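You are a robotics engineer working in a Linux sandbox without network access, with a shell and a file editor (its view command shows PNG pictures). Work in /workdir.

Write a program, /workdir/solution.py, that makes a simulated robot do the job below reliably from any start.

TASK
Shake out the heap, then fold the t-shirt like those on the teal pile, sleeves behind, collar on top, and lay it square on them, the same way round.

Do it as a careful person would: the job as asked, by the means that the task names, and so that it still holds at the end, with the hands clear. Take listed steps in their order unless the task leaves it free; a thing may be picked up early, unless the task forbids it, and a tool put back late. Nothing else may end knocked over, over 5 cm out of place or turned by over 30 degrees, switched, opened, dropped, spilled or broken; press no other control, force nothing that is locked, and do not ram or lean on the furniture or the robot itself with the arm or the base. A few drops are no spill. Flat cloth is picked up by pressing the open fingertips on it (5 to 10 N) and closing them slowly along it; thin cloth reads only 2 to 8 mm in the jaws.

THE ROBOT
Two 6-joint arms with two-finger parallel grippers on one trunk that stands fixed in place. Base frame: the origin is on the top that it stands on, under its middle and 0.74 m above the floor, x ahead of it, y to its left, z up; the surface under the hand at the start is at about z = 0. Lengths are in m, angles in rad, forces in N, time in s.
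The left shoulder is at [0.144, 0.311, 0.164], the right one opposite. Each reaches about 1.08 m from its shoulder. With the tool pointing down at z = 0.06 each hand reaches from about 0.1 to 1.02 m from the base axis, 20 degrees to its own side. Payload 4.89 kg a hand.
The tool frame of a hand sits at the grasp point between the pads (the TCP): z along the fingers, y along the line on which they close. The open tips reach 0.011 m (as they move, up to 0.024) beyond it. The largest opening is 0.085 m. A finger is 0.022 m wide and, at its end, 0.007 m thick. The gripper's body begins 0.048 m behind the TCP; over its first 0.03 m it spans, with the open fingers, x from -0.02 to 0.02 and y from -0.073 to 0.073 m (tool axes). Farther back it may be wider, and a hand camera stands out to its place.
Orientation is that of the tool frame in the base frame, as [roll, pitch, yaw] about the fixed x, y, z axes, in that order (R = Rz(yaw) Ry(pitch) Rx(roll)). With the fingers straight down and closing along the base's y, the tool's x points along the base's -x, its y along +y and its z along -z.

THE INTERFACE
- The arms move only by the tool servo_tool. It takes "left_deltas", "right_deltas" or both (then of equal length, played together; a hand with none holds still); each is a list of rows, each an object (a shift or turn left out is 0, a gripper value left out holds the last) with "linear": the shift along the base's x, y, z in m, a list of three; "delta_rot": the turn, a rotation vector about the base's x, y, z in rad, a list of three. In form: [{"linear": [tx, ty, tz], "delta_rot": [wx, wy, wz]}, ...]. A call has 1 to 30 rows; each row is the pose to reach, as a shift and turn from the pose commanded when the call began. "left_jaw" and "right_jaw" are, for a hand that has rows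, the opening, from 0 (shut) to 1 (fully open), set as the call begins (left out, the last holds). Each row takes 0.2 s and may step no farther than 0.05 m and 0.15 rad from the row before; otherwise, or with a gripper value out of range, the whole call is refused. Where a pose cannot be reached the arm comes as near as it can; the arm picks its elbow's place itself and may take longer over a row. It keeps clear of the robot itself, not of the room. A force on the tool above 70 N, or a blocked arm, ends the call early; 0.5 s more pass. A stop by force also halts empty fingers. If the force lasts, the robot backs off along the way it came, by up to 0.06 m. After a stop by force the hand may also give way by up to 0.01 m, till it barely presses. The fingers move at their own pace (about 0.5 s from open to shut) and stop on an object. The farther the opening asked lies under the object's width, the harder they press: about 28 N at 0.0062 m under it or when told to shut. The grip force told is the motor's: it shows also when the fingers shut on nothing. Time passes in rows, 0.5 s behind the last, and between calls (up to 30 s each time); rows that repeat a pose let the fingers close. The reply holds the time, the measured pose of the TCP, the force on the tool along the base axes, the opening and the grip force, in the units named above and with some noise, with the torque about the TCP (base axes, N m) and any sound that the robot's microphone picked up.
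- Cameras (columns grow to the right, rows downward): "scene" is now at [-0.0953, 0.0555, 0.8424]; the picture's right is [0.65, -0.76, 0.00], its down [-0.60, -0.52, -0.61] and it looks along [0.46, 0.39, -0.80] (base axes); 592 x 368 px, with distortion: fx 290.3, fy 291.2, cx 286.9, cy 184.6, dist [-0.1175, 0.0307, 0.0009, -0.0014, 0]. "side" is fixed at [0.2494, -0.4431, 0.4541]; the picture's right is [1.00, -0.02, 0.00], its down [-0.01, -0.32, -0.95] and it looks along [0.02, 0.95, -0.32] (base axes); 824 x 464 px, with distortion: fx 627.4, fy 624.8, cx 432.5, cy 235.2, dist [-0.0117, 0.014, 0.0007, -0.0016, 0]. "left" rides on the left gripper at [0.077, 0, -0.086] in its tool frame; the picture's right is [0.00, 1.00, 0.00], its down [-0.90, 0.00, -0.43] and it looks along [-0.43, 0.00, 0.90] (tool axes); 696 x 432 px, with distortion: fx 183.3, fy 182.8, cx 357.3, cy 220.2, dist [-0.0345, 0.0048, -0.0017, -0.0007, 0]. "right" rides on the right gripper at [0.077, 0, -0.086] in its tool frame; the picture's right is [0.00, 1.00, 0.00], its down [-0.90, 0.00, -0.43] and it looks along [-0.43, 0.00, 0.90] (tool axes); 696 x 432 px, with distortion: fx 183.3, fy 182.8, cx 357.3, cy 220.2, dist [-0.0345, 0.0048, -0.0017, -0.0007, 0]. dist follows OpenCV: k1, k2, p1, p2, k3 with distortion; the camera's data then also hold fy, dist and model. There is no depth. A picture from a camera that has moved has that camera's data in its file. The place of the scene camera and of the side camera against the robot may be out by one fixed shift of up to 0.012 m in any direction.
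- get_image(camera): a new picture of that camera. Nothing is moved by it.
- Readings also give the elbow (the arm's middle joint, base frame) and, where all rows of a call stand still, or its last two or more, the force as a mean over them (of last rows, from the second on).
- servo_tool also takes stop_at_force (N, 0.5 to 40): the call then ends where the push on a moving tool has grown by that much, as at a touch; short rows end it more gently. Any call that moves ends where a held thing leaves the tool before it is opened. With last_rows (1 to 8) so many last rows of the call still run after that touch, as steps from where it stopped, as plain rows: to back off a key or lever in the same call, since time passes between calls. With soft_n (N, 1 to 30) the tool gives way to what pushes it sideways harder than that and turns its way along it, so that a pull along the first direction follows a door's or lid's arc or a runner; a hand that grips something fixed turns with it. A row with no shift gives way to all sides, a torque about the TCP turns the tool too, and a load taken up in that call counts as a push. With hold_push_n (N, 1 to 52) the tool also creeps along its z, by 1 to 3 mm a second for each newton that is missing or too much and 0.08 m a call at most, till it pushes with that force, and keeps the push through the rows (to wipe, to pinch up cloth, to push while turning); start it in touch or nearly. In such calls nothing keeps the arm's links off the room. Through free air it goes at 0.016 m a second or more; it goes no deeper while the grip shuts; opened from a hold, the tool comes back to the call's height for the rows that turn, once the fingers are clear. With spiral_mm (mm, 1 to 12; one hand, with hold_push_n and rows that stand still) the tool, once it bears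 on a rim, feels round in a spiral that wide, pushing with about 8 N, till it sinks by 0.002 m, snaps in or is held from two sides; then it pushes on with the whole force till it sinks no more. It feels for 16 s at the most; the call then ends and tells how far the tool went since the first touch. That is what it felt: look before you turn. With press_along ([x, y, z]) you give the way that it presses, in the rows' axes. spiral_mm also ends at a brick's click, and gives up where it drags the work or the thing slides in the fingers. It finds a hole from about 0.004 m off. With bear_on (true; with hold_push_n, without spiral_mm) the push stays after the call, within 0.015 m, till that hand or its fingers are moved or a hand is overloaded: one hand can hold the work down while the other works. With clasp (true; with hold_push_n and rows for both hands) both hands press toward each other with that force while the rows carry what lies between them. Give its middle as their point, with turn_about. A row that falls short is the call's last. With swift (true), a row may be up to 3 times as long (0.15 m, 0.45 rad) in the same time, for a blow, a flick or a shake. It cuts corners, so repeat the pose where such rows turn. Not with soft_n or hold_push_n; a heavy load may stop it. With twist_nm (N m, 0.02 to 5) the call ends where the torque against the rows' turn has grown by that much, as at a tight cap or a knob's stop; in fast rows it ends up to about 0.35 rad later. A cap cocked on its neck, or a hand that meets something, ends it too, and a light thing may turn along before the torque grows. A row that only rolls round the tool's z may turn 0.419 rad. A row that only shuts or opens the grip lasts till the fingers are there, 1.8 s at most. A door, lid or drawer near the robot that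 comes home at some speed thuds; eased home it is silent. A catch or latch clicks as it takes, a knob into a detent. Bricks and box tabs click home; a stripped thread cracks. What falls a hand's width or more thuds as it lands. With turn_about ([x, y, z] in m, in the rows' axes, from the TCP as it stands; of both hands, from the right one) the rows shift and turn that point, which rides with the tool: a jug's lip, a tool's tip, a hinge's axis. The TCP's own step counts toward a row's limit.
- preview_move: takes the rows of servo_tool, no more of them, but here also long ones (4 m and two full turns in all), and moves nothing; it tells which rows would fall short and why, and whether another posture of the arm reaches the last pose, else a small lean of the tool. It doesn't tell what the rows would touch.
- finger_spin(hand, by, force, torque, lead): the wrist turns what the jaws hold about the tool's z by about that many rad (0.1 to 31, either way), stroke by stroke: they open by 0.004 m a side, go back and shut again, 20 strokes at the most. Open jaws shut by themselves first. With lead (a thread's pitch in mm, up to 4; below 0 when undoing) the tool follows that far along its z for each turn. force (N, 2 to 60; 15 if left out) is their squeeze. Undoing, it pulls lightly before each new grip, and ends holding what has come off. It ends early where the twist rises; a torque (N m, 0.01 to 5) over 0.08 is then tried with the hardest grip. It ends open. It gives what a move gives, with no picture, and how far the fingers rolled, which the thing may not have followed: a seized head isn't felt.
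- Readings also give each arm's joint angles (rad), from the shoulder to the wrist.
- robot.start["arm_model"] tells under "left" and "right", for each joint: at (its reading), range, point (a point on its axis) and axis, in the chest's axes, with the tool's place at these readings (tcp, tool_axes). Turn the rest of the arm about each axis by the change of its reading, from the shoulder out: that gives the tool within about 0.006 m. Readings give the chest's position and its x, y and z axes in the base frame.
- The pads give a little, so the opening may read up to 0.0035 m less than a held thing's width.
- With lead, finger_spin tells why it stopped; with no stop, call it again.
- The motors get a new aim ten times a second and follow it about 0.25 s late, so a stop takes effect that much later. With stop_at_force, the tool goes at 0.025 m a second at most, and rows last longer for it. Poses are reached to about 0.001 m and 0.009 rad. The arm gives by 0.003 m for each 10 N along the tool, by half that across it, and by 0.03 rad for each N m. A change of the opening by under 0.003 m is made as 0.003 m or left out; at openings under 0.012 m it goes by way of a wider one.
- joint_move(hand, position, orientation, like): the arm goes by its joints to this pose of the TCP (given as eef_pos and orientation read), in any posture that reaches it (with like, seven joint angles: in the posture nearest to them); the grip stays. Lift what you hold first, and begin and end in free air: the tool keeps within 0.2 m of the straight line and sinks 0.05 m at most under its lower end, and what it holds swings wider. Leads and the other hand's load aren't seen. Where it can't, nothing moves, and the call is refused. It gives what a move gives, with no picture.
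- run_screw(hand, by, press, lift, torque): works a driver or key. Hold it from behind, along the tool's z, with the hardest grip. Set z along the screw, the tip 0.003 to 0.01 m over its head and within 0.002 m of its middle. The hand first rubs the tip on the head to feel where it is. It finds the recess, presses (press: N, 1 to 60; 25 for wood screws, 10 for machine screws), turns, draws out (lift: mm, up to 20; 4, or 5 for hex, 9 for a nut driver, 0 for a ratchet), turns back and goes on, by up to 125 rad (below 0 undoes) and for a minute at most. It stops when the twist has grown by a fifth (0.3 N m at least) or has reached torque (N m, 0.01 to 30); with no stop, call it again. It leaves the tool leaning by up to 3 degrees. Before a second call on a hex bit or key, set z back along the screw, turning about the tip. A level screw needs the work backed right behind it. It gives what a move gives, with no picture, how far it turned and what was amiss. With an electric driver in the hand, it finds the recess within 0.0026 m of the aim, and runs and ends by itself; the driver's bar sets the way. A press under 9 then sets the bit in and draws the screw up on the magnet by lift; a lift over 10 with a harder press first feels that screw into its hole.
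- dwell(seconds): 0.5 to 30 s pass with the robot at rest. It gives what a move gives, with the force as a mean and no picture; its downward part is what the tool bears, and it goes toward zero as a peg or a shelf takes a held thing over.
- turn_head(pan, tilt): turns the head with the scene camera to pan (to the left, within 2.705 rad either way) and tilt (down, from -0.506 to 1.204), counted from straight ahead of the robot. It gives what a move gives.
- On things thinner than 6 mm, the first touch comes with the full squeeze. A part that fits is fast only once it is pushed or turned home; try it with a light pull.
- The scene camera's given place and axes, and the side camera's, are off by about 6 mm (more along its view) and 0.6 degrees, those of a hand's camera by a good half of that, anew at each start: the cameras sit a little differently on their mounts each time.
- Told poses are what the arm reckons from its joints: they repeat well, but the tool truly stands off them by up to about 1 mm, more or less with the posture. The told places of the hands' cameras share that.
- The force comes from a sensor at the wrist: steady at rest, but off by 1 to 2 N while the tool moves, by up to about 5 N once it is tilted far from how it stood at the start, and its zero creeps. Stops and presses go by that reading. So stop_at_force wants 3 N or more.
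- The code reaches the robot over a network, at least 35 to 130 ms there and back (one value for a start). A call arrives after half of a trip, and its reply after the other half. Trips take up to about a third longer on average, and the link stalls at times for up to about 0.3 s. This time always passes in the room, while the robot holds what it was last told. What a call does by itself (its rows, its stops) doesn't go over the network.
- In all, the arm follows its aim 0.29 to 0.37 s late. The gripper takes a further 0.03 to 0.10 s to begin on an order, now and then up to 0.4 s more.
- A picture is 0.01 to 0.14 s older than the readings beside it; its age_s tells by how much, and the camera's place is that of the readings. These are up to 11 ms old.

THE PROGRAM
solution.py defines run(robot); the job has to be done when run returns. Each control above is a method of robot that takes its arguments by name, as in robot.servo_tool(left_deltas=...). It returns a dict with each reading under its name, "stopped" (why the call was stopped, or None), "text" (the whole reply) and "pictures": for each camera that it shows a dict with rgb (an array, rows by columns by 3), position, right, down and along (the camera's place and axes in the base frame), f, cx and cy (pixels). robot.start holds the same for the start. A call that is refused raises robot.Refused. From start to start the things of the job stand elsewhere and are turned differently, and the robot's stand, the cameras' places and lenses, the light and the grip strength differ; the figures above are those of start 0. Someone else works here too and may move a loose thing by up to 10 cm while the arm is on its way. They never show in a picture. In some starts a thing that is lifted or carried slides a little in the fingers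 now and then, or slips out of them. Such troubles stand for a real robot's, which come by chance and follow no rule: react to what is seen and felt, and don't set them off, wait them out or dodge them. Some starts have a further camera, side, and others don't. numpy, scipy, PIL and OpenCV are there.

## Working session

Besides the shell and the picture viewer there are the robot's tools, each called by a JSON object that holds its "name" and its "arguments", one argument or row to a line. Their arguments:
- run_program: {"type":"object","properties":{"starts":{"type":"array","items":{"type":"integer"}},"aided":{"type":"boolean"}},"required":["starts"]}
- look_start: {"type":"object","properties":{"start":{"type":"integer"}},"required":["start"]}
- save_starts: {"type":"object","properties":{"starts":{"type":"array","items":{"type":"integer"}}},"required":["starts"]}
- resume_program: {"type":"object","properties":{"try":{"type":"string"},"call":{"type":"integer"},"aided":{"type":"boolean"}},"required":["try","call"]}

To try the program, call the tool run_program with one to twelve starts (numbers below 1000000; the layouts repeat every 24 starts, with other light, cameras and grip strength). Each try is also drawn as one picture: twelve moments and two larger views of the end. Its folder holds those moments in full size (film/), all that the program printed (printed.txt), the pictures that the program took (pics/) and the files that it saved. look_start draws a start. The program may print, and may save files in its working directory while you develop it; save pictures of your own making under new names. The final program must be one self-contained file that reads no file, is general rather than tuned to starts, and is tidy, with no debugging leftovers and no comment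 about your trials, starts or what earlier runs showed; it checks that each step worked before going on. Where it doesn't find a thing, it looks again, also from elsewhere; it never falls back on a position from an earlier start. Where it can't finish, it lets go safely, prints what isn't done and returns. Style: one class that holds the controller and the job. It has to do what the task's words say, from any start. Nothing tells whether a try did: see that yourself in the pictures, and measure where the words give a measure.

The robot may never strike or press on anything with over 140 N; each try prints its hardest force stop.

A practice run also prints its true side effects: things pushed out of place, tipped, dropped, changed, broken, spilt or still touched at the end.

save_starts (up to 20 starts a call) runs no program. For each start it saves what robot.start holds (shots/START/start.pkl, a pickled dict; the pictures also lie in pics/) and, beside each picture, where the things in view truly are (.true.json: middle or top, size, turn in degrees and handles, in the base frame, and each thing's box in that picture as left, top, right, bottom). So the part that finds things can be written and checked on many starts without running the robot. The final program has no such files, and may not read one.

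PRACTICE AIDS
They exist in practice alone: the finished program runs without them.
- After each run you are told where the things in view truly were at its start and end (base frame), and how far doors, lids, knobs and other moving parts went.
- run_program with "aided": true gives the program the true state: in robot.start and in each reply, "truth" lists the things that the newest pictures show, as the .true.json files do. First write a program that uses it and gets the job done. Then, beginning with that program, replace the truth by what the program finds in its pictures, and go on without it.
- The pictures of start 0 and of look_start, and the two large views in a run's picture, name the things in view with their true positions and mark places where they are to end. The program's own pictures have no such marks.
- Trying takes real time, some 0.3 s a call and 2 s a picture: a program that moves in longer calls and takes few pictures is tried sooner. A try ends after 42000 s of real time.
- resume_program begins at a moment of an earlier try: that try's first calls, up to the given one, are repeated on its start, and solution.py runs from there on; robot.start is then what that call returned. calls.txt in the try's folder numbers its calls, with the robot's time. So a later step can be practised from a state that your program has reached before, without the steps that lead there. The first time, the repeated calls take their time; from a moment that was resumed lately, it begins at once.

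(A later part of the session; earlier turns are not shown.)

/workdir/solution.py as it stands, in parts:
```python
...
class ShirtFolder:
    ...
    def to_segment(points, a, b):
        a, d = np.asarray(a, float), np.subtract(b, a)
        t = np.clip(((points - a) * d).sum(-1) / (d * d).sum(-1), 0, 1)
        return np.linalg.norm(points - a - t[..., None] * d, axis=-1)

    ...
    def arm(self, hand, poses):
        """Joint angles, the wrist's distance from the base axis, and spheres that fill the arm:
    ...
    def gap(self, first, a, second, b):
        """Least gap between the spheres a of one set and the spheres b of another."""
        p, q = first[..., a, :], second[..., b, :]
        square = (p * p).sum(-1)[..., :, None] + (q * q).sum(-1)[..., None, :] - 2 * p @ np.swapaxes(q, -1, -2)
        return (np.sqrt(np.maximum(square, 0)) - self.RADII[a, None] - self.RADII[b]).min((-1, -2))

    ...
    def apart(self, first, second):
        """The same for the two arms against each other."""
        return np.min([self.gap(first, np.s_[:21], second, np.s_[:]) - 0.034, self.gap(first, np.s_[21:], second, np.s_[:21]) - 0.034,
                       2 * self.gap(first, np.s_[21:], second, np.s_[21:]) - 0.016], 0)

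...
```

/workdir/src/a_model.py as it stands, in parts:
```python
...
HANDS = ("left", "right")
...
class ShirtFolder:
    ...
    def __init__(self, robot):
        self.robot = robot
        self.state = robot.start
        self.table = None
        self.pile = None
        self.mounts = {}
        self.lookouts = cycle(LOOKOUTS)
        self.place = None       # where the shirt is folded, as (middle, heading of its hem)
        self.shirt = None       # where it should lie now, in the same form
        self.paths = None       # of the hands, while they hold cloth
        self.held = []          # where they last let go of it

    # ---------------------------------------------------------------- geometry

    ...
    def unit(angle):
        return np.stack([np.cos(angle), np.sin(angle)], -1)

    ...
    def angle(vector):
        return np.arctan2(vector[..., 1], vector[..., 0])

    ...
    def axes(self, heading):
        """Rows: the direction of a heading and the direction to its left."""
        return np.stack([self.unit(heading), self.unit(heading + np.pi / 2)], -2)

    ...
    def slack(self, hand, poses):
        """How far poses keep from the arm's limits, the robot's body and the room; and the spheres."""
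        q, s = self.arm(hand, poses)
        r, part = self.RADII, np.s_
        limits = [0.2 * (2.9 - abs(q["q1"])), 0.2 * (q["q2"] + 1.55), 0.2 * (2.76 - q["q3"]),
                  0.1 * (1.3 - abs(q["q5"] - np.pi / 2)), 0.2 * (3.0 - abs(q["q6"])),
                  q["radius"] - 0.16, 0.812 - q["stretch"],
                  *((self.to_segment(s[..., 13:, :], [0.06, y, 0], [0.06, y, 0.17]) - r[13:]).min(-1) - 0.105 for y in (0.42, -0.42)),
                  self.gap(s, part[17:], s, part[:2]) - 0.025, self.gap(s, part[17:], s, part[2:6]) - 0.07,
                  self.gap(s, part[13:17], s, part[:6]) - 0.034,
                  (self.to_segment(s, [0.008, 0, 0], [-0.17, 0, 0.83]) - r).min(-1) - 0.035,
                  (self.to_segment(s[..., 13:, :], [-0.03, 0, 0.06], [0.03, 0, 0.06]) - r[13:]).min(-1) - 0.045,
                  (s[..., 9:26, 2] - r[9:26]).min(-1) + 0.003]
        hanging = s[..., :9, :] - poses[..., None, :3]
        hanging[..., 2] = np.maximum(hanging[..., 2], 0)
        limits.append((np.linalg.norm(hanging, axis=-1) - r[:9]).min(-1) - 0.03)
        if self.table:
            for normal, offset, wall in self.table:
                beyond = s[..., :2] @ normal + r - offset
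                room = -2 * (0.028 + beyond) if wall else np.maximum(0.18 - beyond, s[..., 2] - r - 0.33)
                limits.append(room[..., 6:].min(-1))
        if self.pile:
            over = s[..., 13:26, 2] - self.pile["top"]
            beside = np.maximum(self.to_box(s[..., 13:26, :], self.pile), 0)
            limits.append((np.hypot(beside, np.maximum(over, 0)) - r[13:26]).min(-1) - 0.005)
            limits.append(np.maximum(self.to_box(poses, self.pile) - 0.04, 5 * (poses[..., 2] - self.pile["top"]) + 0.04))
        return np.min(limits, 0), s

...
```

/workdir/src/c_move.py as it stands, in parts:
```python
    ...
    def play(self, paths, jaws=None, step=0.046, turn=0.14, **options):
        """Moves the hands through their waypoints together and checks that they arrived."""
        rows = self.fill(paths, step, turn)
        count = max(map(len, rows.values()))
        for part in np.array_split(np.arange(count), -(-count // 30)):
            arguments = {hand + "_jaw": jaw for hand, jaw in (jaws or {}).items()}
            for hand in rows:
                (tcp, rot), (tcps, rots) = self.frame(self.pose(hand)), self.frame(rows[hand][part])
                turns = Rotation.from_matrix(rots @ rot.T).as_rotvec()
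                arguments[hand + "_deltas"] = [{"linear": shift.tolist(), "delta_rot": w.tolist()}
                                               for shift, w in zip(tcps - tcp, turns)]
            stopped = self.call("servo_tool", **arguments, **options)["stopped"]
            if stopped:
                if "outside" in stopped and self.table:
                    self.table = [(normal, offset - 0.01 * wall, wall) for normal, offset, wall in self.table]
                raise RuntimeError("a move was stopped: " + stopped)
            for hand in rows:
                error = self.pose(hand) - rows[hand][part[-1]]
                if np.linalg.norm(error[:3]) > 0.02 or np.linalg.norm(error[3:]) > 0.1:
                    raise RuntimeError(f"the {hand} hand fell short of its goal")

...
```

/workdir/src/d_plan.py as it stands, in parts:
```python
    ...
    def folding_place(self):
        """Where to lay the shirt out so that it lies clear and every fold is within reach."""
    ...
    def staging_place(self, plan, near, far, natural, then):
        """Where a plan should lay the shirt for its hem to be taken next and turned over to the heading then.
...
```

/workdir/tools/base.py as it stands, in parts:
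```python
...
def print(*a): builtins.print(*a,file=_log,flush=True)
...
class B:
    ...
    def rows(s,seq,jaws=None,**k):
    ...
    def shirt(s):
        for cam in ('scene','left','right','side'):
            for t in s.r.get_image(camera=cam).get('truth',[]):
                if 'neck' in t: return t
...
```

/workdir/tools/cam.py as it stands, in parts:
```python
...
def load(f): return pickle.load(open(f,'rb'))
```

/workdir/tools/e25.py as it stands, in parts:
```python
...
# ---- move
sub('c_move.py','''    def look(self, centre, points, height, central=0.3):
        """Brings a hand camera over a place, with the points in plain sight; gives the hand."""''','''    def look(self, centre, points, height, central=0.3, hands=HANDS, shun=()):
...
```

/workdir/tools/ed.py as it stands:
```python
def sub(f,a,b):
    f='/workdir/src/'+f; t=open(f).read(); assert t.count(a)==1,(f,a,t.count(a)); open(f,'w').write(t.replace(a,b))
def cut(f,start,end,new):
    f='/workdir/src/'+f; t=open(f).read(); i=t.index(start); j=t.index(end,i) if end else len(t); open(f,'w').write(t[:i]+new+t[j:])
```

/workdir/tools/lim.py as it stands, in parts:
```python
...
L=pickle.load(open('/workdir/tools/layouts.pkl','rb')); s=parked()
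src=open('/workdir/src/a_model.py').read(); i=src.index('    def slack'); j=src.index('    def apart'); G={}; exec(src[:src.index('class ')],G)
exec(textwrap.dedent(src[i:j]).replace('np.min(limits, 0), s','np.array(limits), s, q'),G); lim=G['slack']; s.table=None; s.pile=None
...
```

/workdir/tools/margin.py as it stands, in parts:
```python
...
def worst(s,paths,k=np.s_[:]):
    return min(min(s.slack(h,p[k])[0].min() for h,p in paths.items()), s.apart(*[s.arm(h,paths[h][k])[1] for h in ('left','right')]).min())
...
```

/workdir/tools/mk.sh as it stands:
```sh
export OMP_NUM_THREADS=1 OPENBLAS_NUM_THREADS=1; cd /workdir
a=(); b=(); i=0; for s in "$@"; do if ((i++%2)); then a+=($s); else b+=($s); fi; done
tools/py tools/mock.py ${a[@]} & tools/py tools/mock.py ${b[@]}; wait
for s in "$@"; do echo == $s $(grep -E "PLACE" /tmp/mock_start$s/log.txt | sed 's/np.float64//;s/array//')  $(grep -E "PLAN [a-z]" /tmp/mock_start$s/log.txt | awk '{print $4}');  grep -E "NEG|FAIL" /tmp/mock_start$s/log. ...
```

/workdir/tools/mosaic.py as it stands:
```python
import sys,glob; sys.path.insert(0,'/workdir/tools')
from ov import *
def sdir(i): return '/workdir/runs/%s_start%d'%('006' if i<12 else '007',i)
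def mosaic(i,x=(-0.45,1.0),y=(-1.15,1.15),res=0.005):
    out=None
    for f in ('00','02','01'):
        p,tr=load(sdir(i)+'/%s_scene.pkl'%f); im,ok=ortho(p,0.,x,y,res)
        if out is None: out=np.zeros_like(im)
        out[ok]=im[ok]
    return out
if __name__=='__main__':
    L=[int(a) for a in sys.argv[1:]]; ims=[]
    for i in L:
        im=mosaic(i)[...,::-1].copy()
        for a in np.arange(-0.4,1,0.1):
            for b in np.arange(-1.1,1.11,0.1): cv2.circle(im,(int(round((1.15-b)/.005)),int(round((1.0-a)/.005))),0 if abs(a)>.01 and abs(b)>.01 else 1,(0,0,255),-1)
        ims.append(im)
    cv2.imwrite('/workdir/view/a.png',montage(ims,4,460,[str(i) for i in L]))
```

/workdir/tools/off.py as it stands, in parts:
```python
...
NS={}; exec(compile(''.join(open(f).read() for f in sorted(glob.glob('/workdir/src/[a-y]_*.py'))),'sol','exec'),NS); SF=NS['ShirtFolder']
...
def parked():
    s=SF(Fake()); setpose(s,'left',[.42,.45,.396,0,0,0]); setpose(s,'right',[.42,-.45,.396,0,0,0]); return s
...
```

```bash
cd /workdir && cat tools/off.py | head -60; cat > tools/to.py <<'EOF'
from off import *
import solution as S
L=pickle.load(open('/workdir/tools/layouts.pkl','rb'))
s=parked()
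def parts(hand,p):
    q,sp=s.arm(hand,np.array(p)); r,part=s.RADII,np.s_
    return dict(q1=q['q1'],q2=q['q2'],q3=q['q3'],q5=q['q5'],q6=q['q6'],radius=q['radius'],base=(s.to_segment(sp[13:],[0.06,-0.42,0],[0.06,-0.42,0.17])-r[13:]).min()-0.105,
      hs=s.gap(sp,part[17:],sp,part[:2])-0.025,hu=s.gap(sp,part[17:],sp,part[2:6])-0.07,ws=s.gap(sp,part[13:17],sp,part[:6])-0.034)
for p in ([0.122,-0.256,0.047,2.232,-0.029,0.135],[0.122,-0.256,0.064,2.238,-0.062,0.166],[0.124,-0.256,0.062,2.233,-0.055,0.16]):
    print({k:round(float(v),3) for k,v in parts('right',p).items()}, s.apart(s.arm('left',np.array([0.14,-0.13,0.051,-1.708,0.129,0.488]))[1],s.arm('right',np.array(p))[1]))
EOF
tools/py tools/to.py
```

```text
import sys,glob,pickle,time; sys.path.insert(0,'/workdir/tools')
import numpy as np, cv2
from mosaic import sdir, load, mosaic, montage
np.set_printoptions(precision=3,suppress=True,linewidth=200)
NS={}; exec(compile(''.join(open(f).read() for f in sorted(glob.glob('/workdir/src/[a-y]_*.py'))),'sol','exec'),NS); SF=NS['ShirtFolder']
from scipy.spatial.transform import Rotation
def setpose(s,h,pose):
    pose=np.array(pose,float); P,R=s.frame(pose); q,_=s.arm(h,pose)
    s.state[h+'_eef_pos']=P.tolist(); s.state[h+'_orientation']=Rotation.from_matrix(R).as_euler('xyz').tolist()
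    s.state[h+'_joint angles']=[float(q['q1']),0,0,0,0,0,float(q['q6'])]
class Fake:
    def __init__(s): s.start={}; s.next=None
    def get_image(s,camera): return {'pictures':{camera:s.next}}
def parked():
    s=SF(Fake()); setpose(s,'left',[.42,.45,.396,0,0,0]); setpose(s,'right',[.42,-.45,.396,0,0,0]); return s
def pic(s,f,cam): s.robot.next=load(f)[0]; return s.picture(cam)
def survey(s,i): return [pic(s,sdir(i)+'/%s.pkl'%f,f[3:]) for f in ('00_scene','01_scene','02_scene','03_left','04_right')]
{'q1': 0.601, 'q2': -0.809, 'q3': 2.749, 'q5': 1.443, 'q6': -1.627, 'radius': 0.207, 'base': 0.007, 'hs': 0.001, 'hu': 0.043, 'ws': 0.012} 0.022766444785322137
{'q1': 0.674, 'q2': -0.799, 'q3': 2.705, 'q5': 1.402, 'q6': -1.559, 'radius': 0.213, 'base': 0.018, 'hs': 0.005, 'hu': 0.044, 'ws': 0.027} 0.020677128132277844
{'q1': 0.652, 'q2': -0.8, 'q3': 2.71, 'q5': 1.41, 'q6': -1.576, 'radius': 0.212, 'base': 0.019, 'hs': 0.005, 'hu': 0.044, 'ws': 0.025} 0.020507599966202467
```

```bash
cd /workdir && grep -l "fell short" runs/04*/log.txt runs/03[5-9]*/log.txt; cat > tools/e1.py <<'EOF'
from ed import *
sub('a_model.py','''        self.held = []          # where they last let go of it
''','''        self.held = []          # where they last let go of it
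        self.missed = {hand: [] for hand in HANDS}  # poses that a hand fell short of
''')
sub('a_model.py','''        if self.table:
            for normal''','''        limits += [np.linalg.norm((poses - pose) * [0.5, 0.5, 0.5, 0.08, 0.15, 0.15], axis=-1) - 0.02 for pose in self.missed[hand]]
        if self.table:
            for normal''')
sub('a_model.py','''keep from the arm's limits, the robot's body and the room; and the spheres.''','''keep from the arm's limits, the robot's body, the room and poses that were missed; and the spheres.''')
sub('c_move.py','''                    raise RuntimeError(f"the {hand} hand fell short''','''                    self.missed[hand].append(rows[hand][part[-1]])
                    raise RuntimeError(f"the {hand} hand fell short''')
EOF
tools/py tools/e1.py; cat > tools/to.py <<'EOF'
from margin import *
from functools import partial
for i in map(int,sys.argv[1:]):
    s=parked(); s.table=L[i]['table']; s.pile=p=L[i]['pile']; s.place=s.folding_place(); ax=s.axes(p['heading'])
    s.shirt=p['centre'],p['heading']+np.pi
    corners=[(p['centre']+np.array([0.093+0.01-0.019,k*0.065])@ax,p['heading']) for k in (1,-1)]
    corners=sorted(corners,key=lambda c:c[0]@s.unit(s.shirt[1]+np.pi/2)); hang=NS['BY_SHOULDERS']
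    for rep in range(2):
        plan=partial(s.plan_shake,corners,p['top']+0.008,hang)
        place=s.staging_place(plan,hang[1]/2,hang[1]/2-0.03,s.angle(corners[0][0]-corners[1][0])+np.pi/2,s.place[1])
        c,paths=plan(place); sl={h:s.slack(h,q)[0] for h,q in paths.items()}
        print(i,rep,'cost %.1f'%c,'worst %.3f'%worst(s,paths),[(h,'%.3f'%sl[h][1],paths[h][1]) for h in paths],flush=True)
        h=min(sl,key=lambda h:sl[h][1])
        if sl[h][1]>0.008: break
        s.missed[h].append(paths[h][1])
EOF
export OMP_NUM_THREADS=1 OPENBLAS_NUM_THREADS=1; (tools/py tools/to.py 18 0 1 2 4 > /tmp/to1 &  tools/py tools/to.py 3 5 9 7 8 > /tmp/to2; wait); cat /tmp/to1 /tmp/to2
```

```text
runs/040_start1144/log.txt
runs/040_start1146/log.txt
runs/038_start1084/log.txt
runs/039_start1113/log.txt
runs/039_start1127/log.txt
Still running in the background as job /tmp/bash_jobs.1000/27678989bb1f (pid 18560).
```

```bash
cd /workdir && cat /tmp/to1 /tmp/to2; top -bn1 | head -12; grep -B2 "fell short" runs/040_start1144/log.txt | cut -c1-250 | head; grep PLAN runs/040_start1144/log.txt | cut -c1-200 | head -0
```

```text
18 0 cost 3.3 worst 0.007 [('left', '0.062', array([ 0.148, -0.136,  0.058, -1.695,  0.122,  0.489])), ('right', '0.007', array([ 0.131, -0.265,  0.055,  2.246, -0.11 ,  0.233]))]
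18 1 cost 3.7 worst 0.007 [('left', '0.062', array([ 0.148, -0.136,  0.058, -1.695,  0.122,  0.489])), ('right', '0.007', array([ 0.131, -0.265,  0.055, -0.895, -0.11 ,  0.233]))]
0 0 cost 4.0 worst 0.009 [('left', '0.037', array([ 0.125, -0.142,  0.059, -1.626,  0.095,  0.621])), ('right', '0.009', array([ 0.118, -0.272,  0.056,  2.315, -0.21 ,  0.316]))]
1 0 cost 2.5 worst 0.006 [('left', '0.035', array([ 0.158, -0.098,  0.055, -0.618, -0.169,  0.194])), ('right', '0.006', array([ 0.178, -0.226,  0.053,  1.723,  0.078, -0.114]))]
1 1 cost 2.6 worst 0.012 [('left', '0.060', array([ 0.158, -0.098,  0.056, -1.418,  0.002,  0.38 ])), ('right', '0.017', array([ 0.178, -0.226,  0.053,  0.923,  0.123,  0.064]))]
2 0 cost 2.6 worst 0.006 [('left', '0.062', array([ 0.203, -0.156,  0.058, -1.673,  0.111,  0.491])), ('right', '0.007', array([ 0.189, -0.285,  0.053,  1.469,  0.072,  0.118]))]
2 1 cost 2.8 worst 0.012 [('left', '0.062', array([ 0.203, -0.156,  0.058, -1.673,  0.111,  0.491])), ('right', '0.018', array([ 0.189, -0.285,  0.056,  0.669,  0.331,  0.185]))]
4 0 cost 2.4 worst 0.009 [('left', '0.009', array([ 0.159,  0.262,  0.053, -1.723,  0.04 , -0.133])), ('right', '0.035', array([ 0.139,  0.133,  0.058,  1.418, -0.017, -0.503]))]
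3 0 cost 2.9 worst 0.011 [('left', '0.052', array([ 0.302,  0.27 ,  0.056, -2.495,  0.263,  0.274])), ('right', '0.065', array([ 0.286,  0.141,  0.052,  2.246, -0.047, -0.038]))]
5 0 cost 2.5 worst 0.018 [('left', '0.057', array([ 0.209,  0.023,  0.055, -1.799, -0.002,  0.257])), ('right', '0.066', array([ 0.279, -0.086,  0.055,  0.571,  0.243,  0.085]))]
9 0 cost 4.8 worst 0.015 [('left', '0.065', array([ 0.288,  0.195,  0.055, -0.001,  0.25 , -0.06 ])), ('right', '0.066', array([ 0.288,  0.065,  0.056,  0.771, -0.311, -0.218]))]
7 0 cost 4.5 worst 0.001 [('left', '0.001', array([ 0.067, -0.116,  0.059, -1.326,  0.064,  0.403])), ('right', '0.004', array([ 0.098, -0.243,  0.053,  2.616, -0.078,  0.115]))]
top - 17:23:48 up 20:08,  0 users,  load average: 1.24, 1.46, 0.98
Tasks: 84 total, 2 running, 82 sleep, 0 d-sleep, 0 stopped, 0 zombie
%Cpu(s): 41.9 us, 11.6 sy,  0.0 ni, 41.9 id,  0.0 wa,  0.0 hi,  2.3 si,  2.3 st 
MiB Mem :   3984.7 total,   3323.5 free,    583.2 used,    334.4 buff/cache     
MiB Swap:      0.0 total,      0.0 free,      0.0 used.   3401.5 avail Mem 

  PID USER      PR  NI    VIRT    RES    SHR S  %CPU  %MEM     TIME+ COMMAND
18568 agent     20   0  483348 162744  57288 R  98.9   4.0   9:34.26 python3.13
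 1772 root      20   0   38204  22908   5696 S   9.9   0.6  19:55.84 python3.13
    1 root      10 -10   67916  15236  10192 S   0.0   0.4   4:53.69 process_a+
    2 root      20   0       0      0      0 S   0.0   0.0   0:00.02 kthreadd
    3 root      20   0       0      0      0 S   0.0   0.0   0:00.00 pool_work+
    servo_tool 1 t 97.3 real 43 L [ 0.571 -0.215  0.4   -3.176 -0.13   0.19 ] [-1.5, -2.1, -0.6] 0.0029 R [ 0.57  -0.386  0.4    0.171  0.011 -0.062] [-0.3, 1.6, -0.5] 0.0065 
    servo_tool 15 t 99.1 real 81 L [ 0.546 -0.213  0.365 -3.179  0.     0.063] [-1.1, -2.9, -0.1] 0.0029 R [ 0.57  -0.386  0.399  0.184  0.004 -0.062] [-1.2, 2.4, -1.5] 0.0065 
FAIL shake_out 99.1 the left hand fell short of its goal
FAIL spread_out 99.1 the left hand fell short of its goal
FAIL fold_side 99.1 the left hand fell short of its goal
```

```bash
cd /workdir && kill -- -$(cat /tmp/bash_jobs.1000/27678989bb1f/pid) 2>/dev/null; cat > src/zz_var.py <<'EOF'
LIMIT = {'shake_out': 750, 'turn_over': 850}
FAULT = {}
def variant(n):
    FAULT.update({'check': 2})
EOF
cat src/*.py > solution.py; timeout 560 bash tools/mk.sh 5 0
```

```text
The shirt is not neatly folded on the pile: the shirt could not be laid flat
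0 t 1510.1 cpu 317 released 53 {('brush', 'work'): -0.021}
```

```bash
cd /workdir && pkill -f mock.py; for s in 0 5; do grep -E "^(STEP|FAIL|DONE|Trace|PLAN [a-z]|NEG)" /tmp/mock_start$s/log.txt | cut -c1-110 | head -60; done
```

```text
STEP survey 0.0 ()
DONE survey 21.0 [array([ 0.039, -0.202]), np.float64(-0.05126516476198115), array([0.228, 0.184]), np.float64
STEP take_off 21.0 ()
DONE take_off 21.0 
STEP fold_side 21.0 (1,)
STEP spread_out 21.0 ()
STEP shake_out 23.4 
PLAN shake_out cost 2.2 apart 0.023
DONE shake_out 55.8 
STEP turn_over 59.4 
PLAN turn_over cost 1.0 apart 0.013
DONE turn_over 81.4 
DONE spread_out 83.2 
PLAN fold_side cost 0.2 apart 0.149
DONE fold_side 96.0 
STEP fold_side 96.0 (-1,)
PLAN fold_side cost 0.1 apart 0.151
DONE fold_side 111.8 
STEP halve 111.8 ()
PLAN halve cost 2.4 apart 0.006
DONE halve 128.2 
STEP stack 128.2 ()
PLAN stack cost 5.1 apart 0.002
DONE stack 152.9 [array([ 0.039, -0.202]), np.float64(-0.05126516476198115), array([0.228, 0.184]), np.float64
STEP square_up 152.9 ()
NEG right [ 0.027  0.026  0.024  0.023  0.019 -0.001 -0.021] [-0.031 -0.199  0.03  -0.051 -0.3    0.015]
NEG right [-0.011 -0.011 -0.011] [-0.031 -0.199  0.032 -0.051 -0.3    0.015]
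DONE square_up 163.5 
FAIL injected
STEP let_go 163.5 ()
DONE let_go 165.1 
FAIL injected
STEP let_go 165.1 ()
DONE let_go 166.7 
STEP take_off 166.7 ()
STEP shake_out 167.9 
PLAN shake_out cost 4.1 apart 0.017
DONE shake_out 193.1 
DONE take_off 193.1 
STEP fold_side 193.1 (1,)
STEP spread_out 193.1 ()
STEP shake_out 194.9 
PLAN shake_out cost 1.0 apart 0.019
DONE shake_out 220.5 
STEP shake_out 222.3 
PLAN shake_out cost 1.4 apart 0.020
DONE shake_out 248.5 
STEP shake_out 250.3 
PLAN shake_out cost 1.4 apart 0.021
DONE shake_out 277.1 
STEP shake_out 278.9 
PLAN shake_out cost 1.4 apart 0.021
DONE shake_out 305.7 
STEP shake_out 307.5 
PLAN shake_out cost 1.4 apart 0.021
DONE shake_out 334.3 
STEP shake_out 336.1 
PLAN shake_out cost 1.4 apart 0.021
DONE shake_out 362.9 
STEP shake_out 364.7 
STEP survey 0.0 ()
DONE survey 19.2 [array([0.315, 0.015]), np.float64(-2.565425170464949), array([0.227, 0.183]), np.float64(0.0
STEP take_off 19.2 ()
DONE take_off 19.2 
STEP fold_side 19.2 (1,)
STEP spread_out 19.2 ()
STEP shake_out 21.0 
PLAN shake_out cost 0.8 apart 0.022
DONE shake_out 50.0 
STEP turn_over 53.0 
PLAN turn_over cost 1.4 apart 0.018
DONE turn_over 72.4 
DONE spread_out 74.2 
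PLAN fold_side cost 1.8 apart 0.131
DONE fold_side 88.0 
STEP fold_side 88.0 (-1,)
PLAN fold_side cost 0.6 apart 0.062
DONE fold_side 104.2 
STEP halve 104.2 ()
PLAN halve cost 5.7 apart 0.009
DONE halve 120.0 
STEP stack 120.0 ()
PLAN stack cost 3.7 apart 0.013
DONE stack 143.3 [array([0.315, 0.015]), np.float64(-2.565425170464949), array([0.227, 0.183]), np.float64(0.0
STEP square_up 143.3 ()
NEG right [ 0.07   0.066  0.062  0.043  0.023  0.003 -0.017] [ 0.374  0.053  0.031  0.576 -0.     0.   ]
DONE square_up 153.9 
FAIL injected
STEP let_go 153.9 ()
DONE let_go 155.5 
FAIL injected
STEP let_go 155.5 ()
DONE let_go 157.1 
STEP take_off 157.1 ()
STEP shake_out 158.3 
PLAN shake_out cost 3.1 apart 0.011
DONE shake_out 182.3 
DONE take_off 182.3 
STEP fold_side 182.3 (1,)
STEP spread_out 182.3 ()
STEP shake_out 184.7 
PLAN shake_out cost 3.2 apart 0.020
DONE shake_out 212.5 
STEP shake_out 214.3 
PLAN shake_out cost 1.1 apart 0.021
DONE shake_out 238.7 
STEP shake_out 240.5 
PLAN shake_out cost 3.2 apart 0.020
DONE shake_out 268.3 
STEP shake_out 270.1 
PLAN shake_out cost 1.1 apart 0.021
DONE shake_out 294.5 
STEP shake_out 296.3 
PLAN shake_out cost 3.2 apart 0.020
DONE shake_out 324.1 
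STEP shake_out 325.9 
PLAN shake_out cost 1.1 apart 0.021
DONE shake_out 350.3 
STEP shake_out 352.1 
PLAN shake_out cost 3.2 apart 0.020
```

```bash
cd /workdir && mkdir -p old/src046 && cp src/*.py old/src046/ && cat src/*.py > solution.py; df -h /workdir | tail -1
```

```text
/dev/vda        252G   13G   69G  16% /
```

{"name": "run_program", "arguments": {
  "starts": [1224,1225,1227,1228,1229,1231,1233,1237,1239,1242,1244,1246],
  "aided": true
}}

```text
start 1224: the program ran to its end; ended at 764 s after 371 calls; force stops 0; side effects: none; picture: runs/046_start1224/film.png
truly, at the start (base frame, m): snowflake t-shirt middle [0.263, 0.258, 0.032], its own corners (two of the hem, then the upper outer ends) [[0.184, 0.251, 0.001], [0.256, 0.262, 0.001], [0.316, 0.162, 0.001], [0.205, 0.333, 0.001]], the middle of its top edge [0.347, 0.239, 0.005], 21% lying open; mailer leaflet middle [0.569, 0.83, 0.113], turned -90.0 degrees
truly, at the end (base frame, m): snowflake t-shirt middle [0.358, -0.036, 0.008], its own corners (two of the hem, then the upper outer ends) [[0.642, -0.005, 0.017], [0.399, 0.163, 0.016], [0.216, 0.018, 0.016], [0.346, 0.041, 0.001]], the middle of its top edge [0.226, -0.169, 0.002], 57% lying open; folded teal t-shirt middle [0.037, -0.205, 0.031], turned -95.0 degrees; folded teal t-shirt middle [0.043, -0.209, 0.01], turned -96.0 degrees
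practice limit at shake_out

start 1225: the program ran to its end; ended at 702 s after 353 calls; force stops 0; side effects: none; picture: runs/046_start1225/film.png
truly, at the start (base frame, m): snowflake t-shirt middle [0.269, 0.269, 0.032], its own corners (two of the hem, then the upper outer ends) [[0.191, 0.254, 0.001], [0.262, 0.271, 0.001], [0.33, 0.177, 0.001], [0.205, 0.338, 0.001]], the middle of its top edge [0.355, 0.256, 0.005], 21% lying open; mailer leaflet middle [0.569, 0.83, 0.113], turned -90.0 degrees
truly, at the end (base frame, m): snowflake t-shirt middle [0.06, -0.185, 0.058], its own corners (two of the hem, then the upper outer ends) [[0.134, -0.102, 0.043], [0.144, -0.212, 0.043], [0.088, -0.211, 0.069], [0.073, -0.145, 0.063]], the middle of its top edge [0.178, -0.178, 0.043], 26% lying open; folded teal t-shirt middle [0.082, -0.179, 0.031], turned -85.0 degrees; folded teal t-shirt middle [0.091, -0.174, 0.01], turned -86.0 degrees

start 1227: the program ran to its end; ended at 638 s after 318 calls; force stops 0; side effects: none; picture: runs/046_start1227/film.png
truly, at the start (base frame, m): snowflake t-shirt middle [0.278, -0.302, 0.032], its own corners (two of the hem, then the upper outer ends) [[0.353, -0.33, 0.001], [0.283, -0.308, 0.001], [0.273, -0.192, 0.001], [0.297, -0.395, 0.001]], the middle of its top edge [0.211, -0.247, 0.005], 20% lying open; folded teal t-shirt middle [0.386, 0.198, 0.031], turned 81.0 degrees; folded teal t-shirt middle [0.379, 0.205, 0.01], turned 80.0 degrees
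truly, at the end (base frame, m): snowflake t-shirt middle [0.4, 0.195, 0.057], its own corners (two of the hem, then the upper outer ends) [[0.322, 0.163, 0.055], [0.326, 0.235, 0.05], [0.373, 0.161, 0.061], [0.364, 0.239, 0.065]], the middle of its top edge [0.285, 0.21, 0.043], 27% lying open; folded teal t-shirt middle [0.385, 0.198, 0.031], turned 82.0 degrees; folded teal t-shirt middle [0.379, 0.205, 0.01], turned 80.0 degrees

start 1228: the program ran to its end; ended at 604 s after 314 calls; force stops 0; side effects: none; picture: runs/046_start1228/film.png
truly, at the start (base frame, m): snowflake t-shirt middle [0.305, 0.615, 0.032], its own corners (two of the hem, then the upper outer ends) [[0.234, 0.579, 0.001], [0.297, 0.615, 0.001], [0.39, 0.544, 0.001], [0.224, 0.663, 0.001]], the middle of its top edge [0.391, 0.628, 0.005], 21% lying open
truly, at the end (base frame, m): snowflake t-shirt middle [0.054, 0.209, 0.056], its own corners (two of the hem, then the upper outer ends) [[0.144, 0.251, 0.046], [0.126, 0.17, 0.048], [0.078, 0.258, 0.05], [0.056, 0.203, 0.061]], the middle of its top edge [0.177, 0.189, 0.043], 27% lying open; folded teal t-shirt middle [0.07, 0.202, 0.031], turned -95.0 degrees; folded teal t-shirt middle [0.078, 0.198, 0.01], turned -96.0 degrees

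start 1229: the program ran to its end; ended at 634 s after 322 calls; force stops 0; side effects: none; picture: runs/046_start1229/film.png
truly, at the start (base frame, m): snowflake t-shirt middle [0.477, -0.385, 0.032], its own corners (two of the hem, then the upper outer ends) [[0.529, -0.324, 0.002], [0.484, -0.382, 0.001], [0.372, -0.351, 0.001], [0.571, -0.399, 0.001]], the middle of its top edge [0.402, -0.429, 0.005], 21% lying open; folded teal t-shirt middle [0.327, 0.027, 0.031], turned 124.0 degrees; folded teal t-shirt middle [0.319, 0.026, 0.01], turned 123.0 degrees
truly, at the end (base frame, m): snowflake t-shirt middle [0.336, 0.032, 0.055], its own corners (two of the hem, then the upper outer ends) [[0.274, -0.02, 0.05], [0.251, 0.035, 0.046], [0.331, 0.015, 0.06], [0.327, -0.023, 0.064]], the middle of its top edge [0.236, -0.043, 0.043], 27% lying open; folded teal t-shirt middle [0.327, 0.027, 0.031], turned 124.0 degrees; folded teal t-shirt middle [0.319, 0.026, 0.01], turned 123.0 degrees

start 1231: the program ran to its end; ended at 650 s after 290 calls; force stops 0; side effects: none; picture: runs/046_start1231/film.png
truly, at the start (base frame, m): snowflake t-shirt middle [0.233, 0.229, 0.032], its own corners (two of the hem, then the upper outer ends) [[0.155, 0.245, 0.001], [0.228, 0.234, 0.001], [0.256, 0.121, 0.001], [0.199, 0.318, 0.001]], the middle of its top edge [0.309, 0.186, 0.005], 21% lying open
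truly, at the end (base frame, m): snowflake t-shirt middle [-0.019, -0.207, 0.056], its own corners (two of the hem, then the upper outer ends) [[0.068, -0.147, 0.046], [0.087, -0.24, 0.047], [0.019, -0.247, 0.06], [0.024, -0.239, 0.069]], the middle of its top edge [0.087, -0.174, 0.043], 26% lying open; folded teal t-shirt middle [-0.006, -0.198, 0.031], turned -76.0 degrees; folded teal t-shirt middle [0.002, -0.189, 0.01], turned -78.0 degrees

start 1233: the program ran to its end; ended at 756 s after 289 calls; force stops 0; side effects: none; picture: runs/046_start1233/film.png
truly, at the start (base frame, m): snowflake t-shirt middle [0.183, -0.235, 0.031], its own corners (two of the hem, then the upper outer ends) [[0.261, -0.229, 0.001], [0.189, -0.238, 0.001], [0.132, -0.136, 0.001], [0.238, -0.311, 0.001]], the middle of its top edge [0.098, -0.212, 0.005], 20% lying open; folded teal t-shirt middle [0.38, 0.118, 0.031], turned 91.0 degrees; folded teal t-shirt middle [0.372, 0.116, 0.01], turned 90.0 degrees
truly, at the end (base frame, m): snowflake t-shirt middle [0.192, -0.278, 0.008], its own corners (two of the hem, then the upper outer ends) [[0.296, -0.246, 0.023], [0.31, -0.509, 0.021], [0.401, -0.196, 0.004], [-0.062, -0.205, 0.011]], the middle of its top edge [0.149, -0.116, 0.002], 63% lying open; folded teal t-shirt middle [0.38, 0.118, 0.031], turned 91.0 degrees; folded teal t-shirt middle [0.372, 0.116, 0.01], turned 90.0 degrees
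practice limit at shake_out

start 1237: the program ran to its end; ended at 642 s after 316 calls; force stops 0; side effects: none; picture: runs/046_start1237/film.png
truly, at the start (base frame, m): snowflake t-shirt middle [0.231, -0.241, 0.032], its own corners (two of the hem, then the upper outer ends) [[0.305, -0.27, 0.001], [0.236, -0.247, 0.001], [0.228, -0.131, 0.001], [0.249, -0.334, 0.001]], the middle of its top edge [0.165, -0.185, 0.005], 21% lying open; folded teal t-shirt middle [0.416, 0.19, 0.031], turned 87.0 degrees; folded teal t-shirt middle [0.408, 0.192, 0.01], turned 85.0 degrees
truly, at the end (base frame, m): snowflake t-shirt middle [0.435, 0.186, 0.057], its own corners (two of the hem, then the upper outer ends) [[0.366, 0.097, 0.048], [0.37, 0.222, 0.052], [0.39, 0.159, 0.062], [0.417, 0.235, 0.071]], the middle of its top edge [0.306, 0.186, 0.043], 28% lying open; folded teal t-shirt middle [0.414, 0.185, 0.031], turned 85.0 degrees; folded teal t-shirt middle [0.408, 0.189, 0.01], turned 84.0 degrees

start 1239: the program ran to its end; ended at 784 s after 316 calls; force stops 0; side effects: none; picture: runs/046_start1239/film.png
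truly, at the start (base frame, m): snowflake t-shirt middle [0.516, -0.359, 0.032], its own corners (two of the hem, then the upper outer ends) [[0.583, -0.317, 0.002], [0.524, -0.359, 0.001], [0.425, -0.298, 0.001], [0.602, -0.399, 0.001]], the middle of its top edge [0.432, -0.381, 0.005], 21% lying open; folded teal t-shirt middle [0.278, 0.037, 0.031], turned 158.0 degrees; folded teal t-shirt middle [0.276, 0.031, 0.01], turned 157.0 degrees
truly, at the end (base frame, m): snowflake t-shirt middle [0.477, -0.278, 0.008], its own corners (two of the hem, then the upper outer ends) [[0.682, -0.247, 0.007], [0.628, -0.497, 0.015], [0.504, -0.227, 0.007], [0.404, -0.057, 0.002]], the middle of its top edge [0.27, -0.245, 0.002], 69% lying open; folded teal t-shirt middle [0.278, 0.037, 0.031], turned 158.0 degrees
practice limit at shake_out

start 1242: the program ran to its end; ended at 675 s after 322 calls; force stops 0; side effects: none; picture: runs/046_start1242/film.png
truly, at the start (base frame, m): snowflake t-shirt middle [0.253, 0.173, 0.032], its own corners (two of the hem, then the upper outer ends) [[0.175, 0.164, 0.001], [0.246, 0.177, 0.001], [0.308, 0.078, 0.001], [0.194, 0.247, 0.001]], the middle of its top edge [0.339, 0.155, 0.005], 21% lying open
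truly, at the end (base frame, m): snowflake t-shirt middle [0.036, -0.185, 0.057], its own corners (two of the hem, then the upper outer ends) [[0.139, -0.164, 0.043], [0.088, -0.24, 0.046], [0.082, -0.18, 0.059], [0.061, -0.226, 0.065]], the middle of its top edge [0.155, -0.188, 0.043], 28% lying open; folded teal t-shirt middle [0.056, -0.183, 0.031], turned -99.0 degrees; folded teal t-shirt middle [0.063, -0.189, 0.01], turned -100.0 degrees

start 1244: the program ran to its end; ended at 646 s after 327 calls; force stops 0; side effects: none; picture: runs/046_start1244/film.png
truly, at the start (base frame, m): snowflake t-shirt middle [0.34, 0.297, 0.032], its own corners (two of the hem, then the upper outer ends) [[0.261, 0.289, 0.001], [0.333, 0.301, 0.001], [0.393, 0.201, 0.001], [0.281, 0.372, 0.001]], the middle of its top edge [0.424, 0.278, 0.005], 21% lying open
truly, at the end (base frame, m): snowflake t-shirt middle [0.112, -0.192, 0.058], its own corners (two of the hem, then the upper outer ends) [[0.195, -0.183, 0.047], [0.16, -0.259, 0.051], [0.163, -0.195, 0.059], [0.135, -0.192, 0.067]], the middle of its top edge [0.218, -0.237, 0.043], 27% lying open; folded teal t-shirt middle [0.125, -0.196, 0.031], turned -115.0 degrees; folded teal t-shirt middle [0.13, -0.194, 0.01], turned -116.0 degrees

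start 1246: the program ran to its end; ended at 564 s after 284 calls; force stops 0; side effects: none; picture: runs/046_start1246/film.png
truly, at the start (base frame, m): snowflake t-shirt middle [0.155, -0.236, 0.031], its own corners (two of the hem, then the upper outer ends) [[0.23, -0.213, 0.001], [0.161, -0.237, 0.001], [0.084, -0.149, 0.001], [0.225, -0.298, 0.001]], the middle of its top edge [0.067, -0.231, 0.005], 20% lying open; folded teal t-shirt middle [0.388, 0.197, 0.031], turned 73.0 degrees; folded teal t-shirt middle [0.382, 0.199, 0.01], turned 71.0 degrees
truly, at the end (base frame, m): snowflake t-shirt middle [0.399, 0.19, 0.055], its own corners (two of the hem, then the upper outer ends) [[0.31, 0.179, 0.043], [0.329, 0.212, 0.049], [0.356, 0.155, 0.059], [0.404, 0.232, 0.064]], the middle of its top edge [0.275, 0.228, 0.041], 26% lying open; folded teal t-shirt middle [0.387, 0.197, 0.031], turned 73.0 degrees; folded teal t-shirt middle [0.382, 0.199, 0.01], turned 71.0 degrees
```

```bash
cd /workdir; for d in runs/046_*; do echo "== $d"; grep -E "^(STEP (shake_out|turn_over|halve|stack|take_off|check)|FAIL|DONE check|GRIPS|ENOUGH)" $d/log.txt | awk '{ if ($1=="GRIPS") printf "[%s]", $3; else if ($1=="FAIL") printf " <%s>", $0; else printf " %s@%d", substr($2,1,5), $3 }' ; echo; done; cat tools/seq.py tools/fin.py
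```

```text
== runs/046_start1224
 take_@27[(0.39,] shake@60 turn_@114 turn_@147 turn_@177 halve@249 stack@272 <FAIL injected> <FAIL injected> take_@340 shake@341[(0.39,] shake@396[(0.27,] shake@442 turn_@480 turn_@508 halve@587 stack@609 check@653 check@657 take_@661 shake@662[(0.39,] shake@718[(0.27,] shake@0
== runs/046_start1225
 take_@25[(0.39,] shake@58 turn_@114 halve@182 stack@203 <FAIL injected> <FAIL injected> take_@261 shake@262[(0.39,] shake@302[(0.27,] shake@345 turn_@386 turn_@419 turn_@455 turn_@491 turn_@524 turn_@561 halve@635 stack@659 check@699 check@0
== runs/046_start1227
 take_@24[(0.39,] shake@57 turn_@100 halve@178 stack@203 <FAIL injected> <FAIL injected> take_@251 shake@253[(0.39,] shake@299[(0.39,] shake@340[(0.39,] shake@379 turn_@416 turn_@448 turn_@495 halve@568 stack@592 check@636 check@0
== runs/046_start1228
 take_@28[(0.39,] shake@60 turn_@119 halve@194 stack@218 <FAIL injected> <FAIL injected> take_@292 shake@293[(0.27,] shake@327 turn_@367[(0.39,] shake@400 turn_@448 halve@525 stack@548 check@602 check@0
== runs/046_start1229
 take_@28[(0.39,] shake@60 turn_@109 halve@186 stack@210 <FAIL injected> <FAIL injected> take_@267 shake@268[(0.39,] shake@306[(0.27,] shake@353 turn_@391[(0.39,] shake@428 turn_@470 halve@553 stack@578 check@631 check@0
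== runs/046_start1231
 take_@29[(0.39,] shake@61 turn_@112 halve@186 stack@208 <FAIL injected> <FAIL injected> take_@254 shake@256[(0.27,] shake@323 turn_@360 turn_@400 turn_@436 turn_@497 halve@573 stack@595 check@648 check@0
== runs/046_start1233
 take_@24[(0.39,] shake@56 turn_@109 halve@180 stack@206 <FAIL injected> <FAIL injected> take_@252 shake@253[(0.39,] shake@317[(0.27,] shake@364 turn_@410 turn_@467 turn_@511 turn_@570 turn_@608 turn_@673[(0.39,] shake@704[(0.39,] shake@0
== runs/046_start1237
 take_@25[(0.39,] shake@57 turn_@100 turn_@130 turn_@183 halve@261 stack@284 <FAIL injected> <FAIL injected> take_@340 shake@342 <FAIL shake_out 366.6 a move was stopped: stopped in row 3 (left hand): the held thing left the tool; the commanded pose is now the measured one> <FAIL take_off 366.6 a move was stopped: stopped in row 3 (left hand): the held thing left the tool; the commanded pose is now the measured one> take_@370 shake@373[(0.27,] shake@421 turn_@464 turn_@495 halve@573 stack@597 check@640 check@0
== runs/046_start1239
 take_@23[(0.39,] shake@55 turn_@100 halve@176 stack@203 <FAIL injected> <FAIL injected> take_@246 shake@248[(0.27,] shake@286 turn_@321 turn_@380 turn_@407 turn_@468 turn_@498 turn_@556[(0.39,] shake@587[(0.39,] shake@633 turn_@675 turn_@700[(0.39,] shake@737[(0.39,] shake@0
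== runs/046_start1242
 take_@27[(0.39,] shake@59 turn_@108 halve@183 stack@208 <FAIL injected> <FAIL injected> take_@253 shake@254[(0.39,] shake@301[(0.27,] shake@343 turn_@382[(0.39,] shake@414 turn_@455 turn_@518 halve@600 stack@625 check@673 check@0
== runs/046_start1244
 take_@28[(0.39,] shake@50 turn_@100 halve@175 stack@201 <FAIL injected> <FAIL injected> take_@261 shake@262 <FAIL shake_out 272.9 the left hand fell short of its goal> <FAIL take_off 272.9 the left hand fell short of its goal> take_@274 shake@276[(0.39,] shake@331[(0.27,] shake@375 turn_@417 turn_@447 turn_@473 turn_@506 halve@572 stack@595 check@643 check@0
== runs/046_start1246
 take_@25[(0.39,] shake@46 turn_@103 halve@182 stack@205 <FAIL injected> <FAIL injected> take_@263 shake@264[(0.27,] shake@307 turn_@346 turn_@399 halve@483 stack@508 check@561 check@0
"""seq.py run starts [W] [C]: every look picture that a pinch was planned from, with the true corners (hem red, cuffs blue, neck white)"""
from off import *
import os,re
s=parked(); W=int(sys.argv[3]) if len(sys.argv)>3 else 300; C=int(sys.argv[4]) if len(sys.argv)>4 else 6; ims=[];lab=[]; R=0.33
for n in sys.argv[2].split(','):
    d='/workdir/runs/%s_start%s'%(sys.argv[1],n); T=[eval(l[6:]) for l in open(d+'/log.txt') if l.startswith('TRUTH')]
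    fs=sorted(glob.glob(d+'/*.pkl'),key=lambda f:int(os.path.basename(f).split('_')[0])); fs=[f for f in fs if re.search('_look|downle|downri',f)]
    for k,f in enumerate(fs):
        p=load(f)[0]
        if not ('marks' in p or f==fs[-1]) or not re.search(os.environ.get('M','.'),f): continue
        c=p['position'][:2]; t=[x for x in (T[k] if len(T)==len(fs) else []) if 'snow' in x['name']]
        if t: c=np.array(t[0]['centre'][:2])
        g,col,seen=s.plan_view(p,c,R,0.004,2*R/W); m=s.teal(col,seen); im=np.ascontiguousarray(np.clip(col*150/np.median(col[m][:,1]) if m.any() else col,0,255).astype('u1')[::-1,::-1,::-1])
        px=lambda q:(int((c[1]+R-q[1])*W/2/R),int((c[0]+R-q[0])*W/2/R))
        for j,q in p.get('marks',[]):
            if not j: cv2.drawMarker(im,px(q),(255,0,255),0,10,2)
        if t:
            for q,cc in zip(t[0]['own_corners']+[t[0]['neck']],[(0,0,255)]*2+[(255,0,0)]*2+[(0,255,255)]): cv2.circle(im,px(q),3,cc,1)
        cv2.putText(im,'c %.2f %.2f'%tuple(c),(2,W-4),0,0.4,(0,0,255)); ims.append(im); lab.append(n+' '+os.path.basename(f)[:9])
cv2.imwrite('/workdir/view/'+os.environ.get('O','a')+'.png',montage(ims,C,W,lab))
"""fin.py run [starts]: last check picture in the pile's frame, collar up, with the pile's outline and 1.5 cm beyond"""
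from off import *
import os
from scipy import ndimage
s=parked(); ims=[];lab=[]; W=int(os.environ.get('W',400)); R=0.17
ds=sorted(glob.glob('/workdir/runs/'+sys.argv[1]+'*'),key=lambda d:int(d.split('start')[1]))
if len(sys.argv)>2: ds=[d for d in ds if d.split('start')[1] in sys.argv[2].split(',')]
for d in ds:
    fs=sorted(glob.glob(d+'/[0-9][0-9]_check_look.pkl'))
    for f in (fs if os.environ.get('ALL') else fs[-1:]):
        p=load(f)[0]; P=p['pile']; ax=s.axes(P['heading']); t=np.linspace(R,-R,W)
        loc=np.stack(np.meshgrid(t,t,indexing='ij'),-1); pts=np.concatenate([P['centre']+loc@ax,np.full((W,W,1),P["top"]+0.018)],-1)
        u,v,ins=s.project(p,pts); col=cv2.remap(p['rgb'].astype('f4'),u.astype('f4'),v.astype('f4'),cv2.INTER_CUBIC)
        m=s.teal(col,ins); lb,n=ndimage.label(m); m=ndimage.binary_fill_holes(lb==np.bincount(lb[lb>0]).argmax()); q=loc[m]
        im=np.ascontiguousarray(np.clip(col*110/np.median(col[m][:,1]),0,255).astype('u1')[...,::-1])
        px=lambda a,b:(int((R-b)*W/2/R),int((R-a)*W/2/R))
        h=np.array([0.226,0.184])/2
        for e,c in ((0,(0,255,255)),(0.015,(0,0,255))): cv2.rectangle(im,px(*(h+e)),px(*-(h+e)),c,1)
        cv2.line(im,px(R,0),px(R-0.04,0),(0,0,255))
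        over=1000*np.r_[q[:,0].max()-h[0],-q[:,0].min()-h[0],q[:,1].max()-h[1],-q[:,1].min()-h[1]]
        txt='top %.0f bot %.0f L %.0f R %.0f'%tuple(over); print(d.split('start')[1],txt,'cam h %.2f off %.2f'%(p['position'][2],np.linalg.norm(p['position'][:2]-P['centre'])))
        cv2.putText(im,txt,(4,W-6),0,0.5,(0,0,200)); ims.append(im); lab.append(d.split('start')[1])
cv2.imwrite('/workdir/view/a.png',montage(ims,int(os.environ.get('C',4)),W,lab))
```

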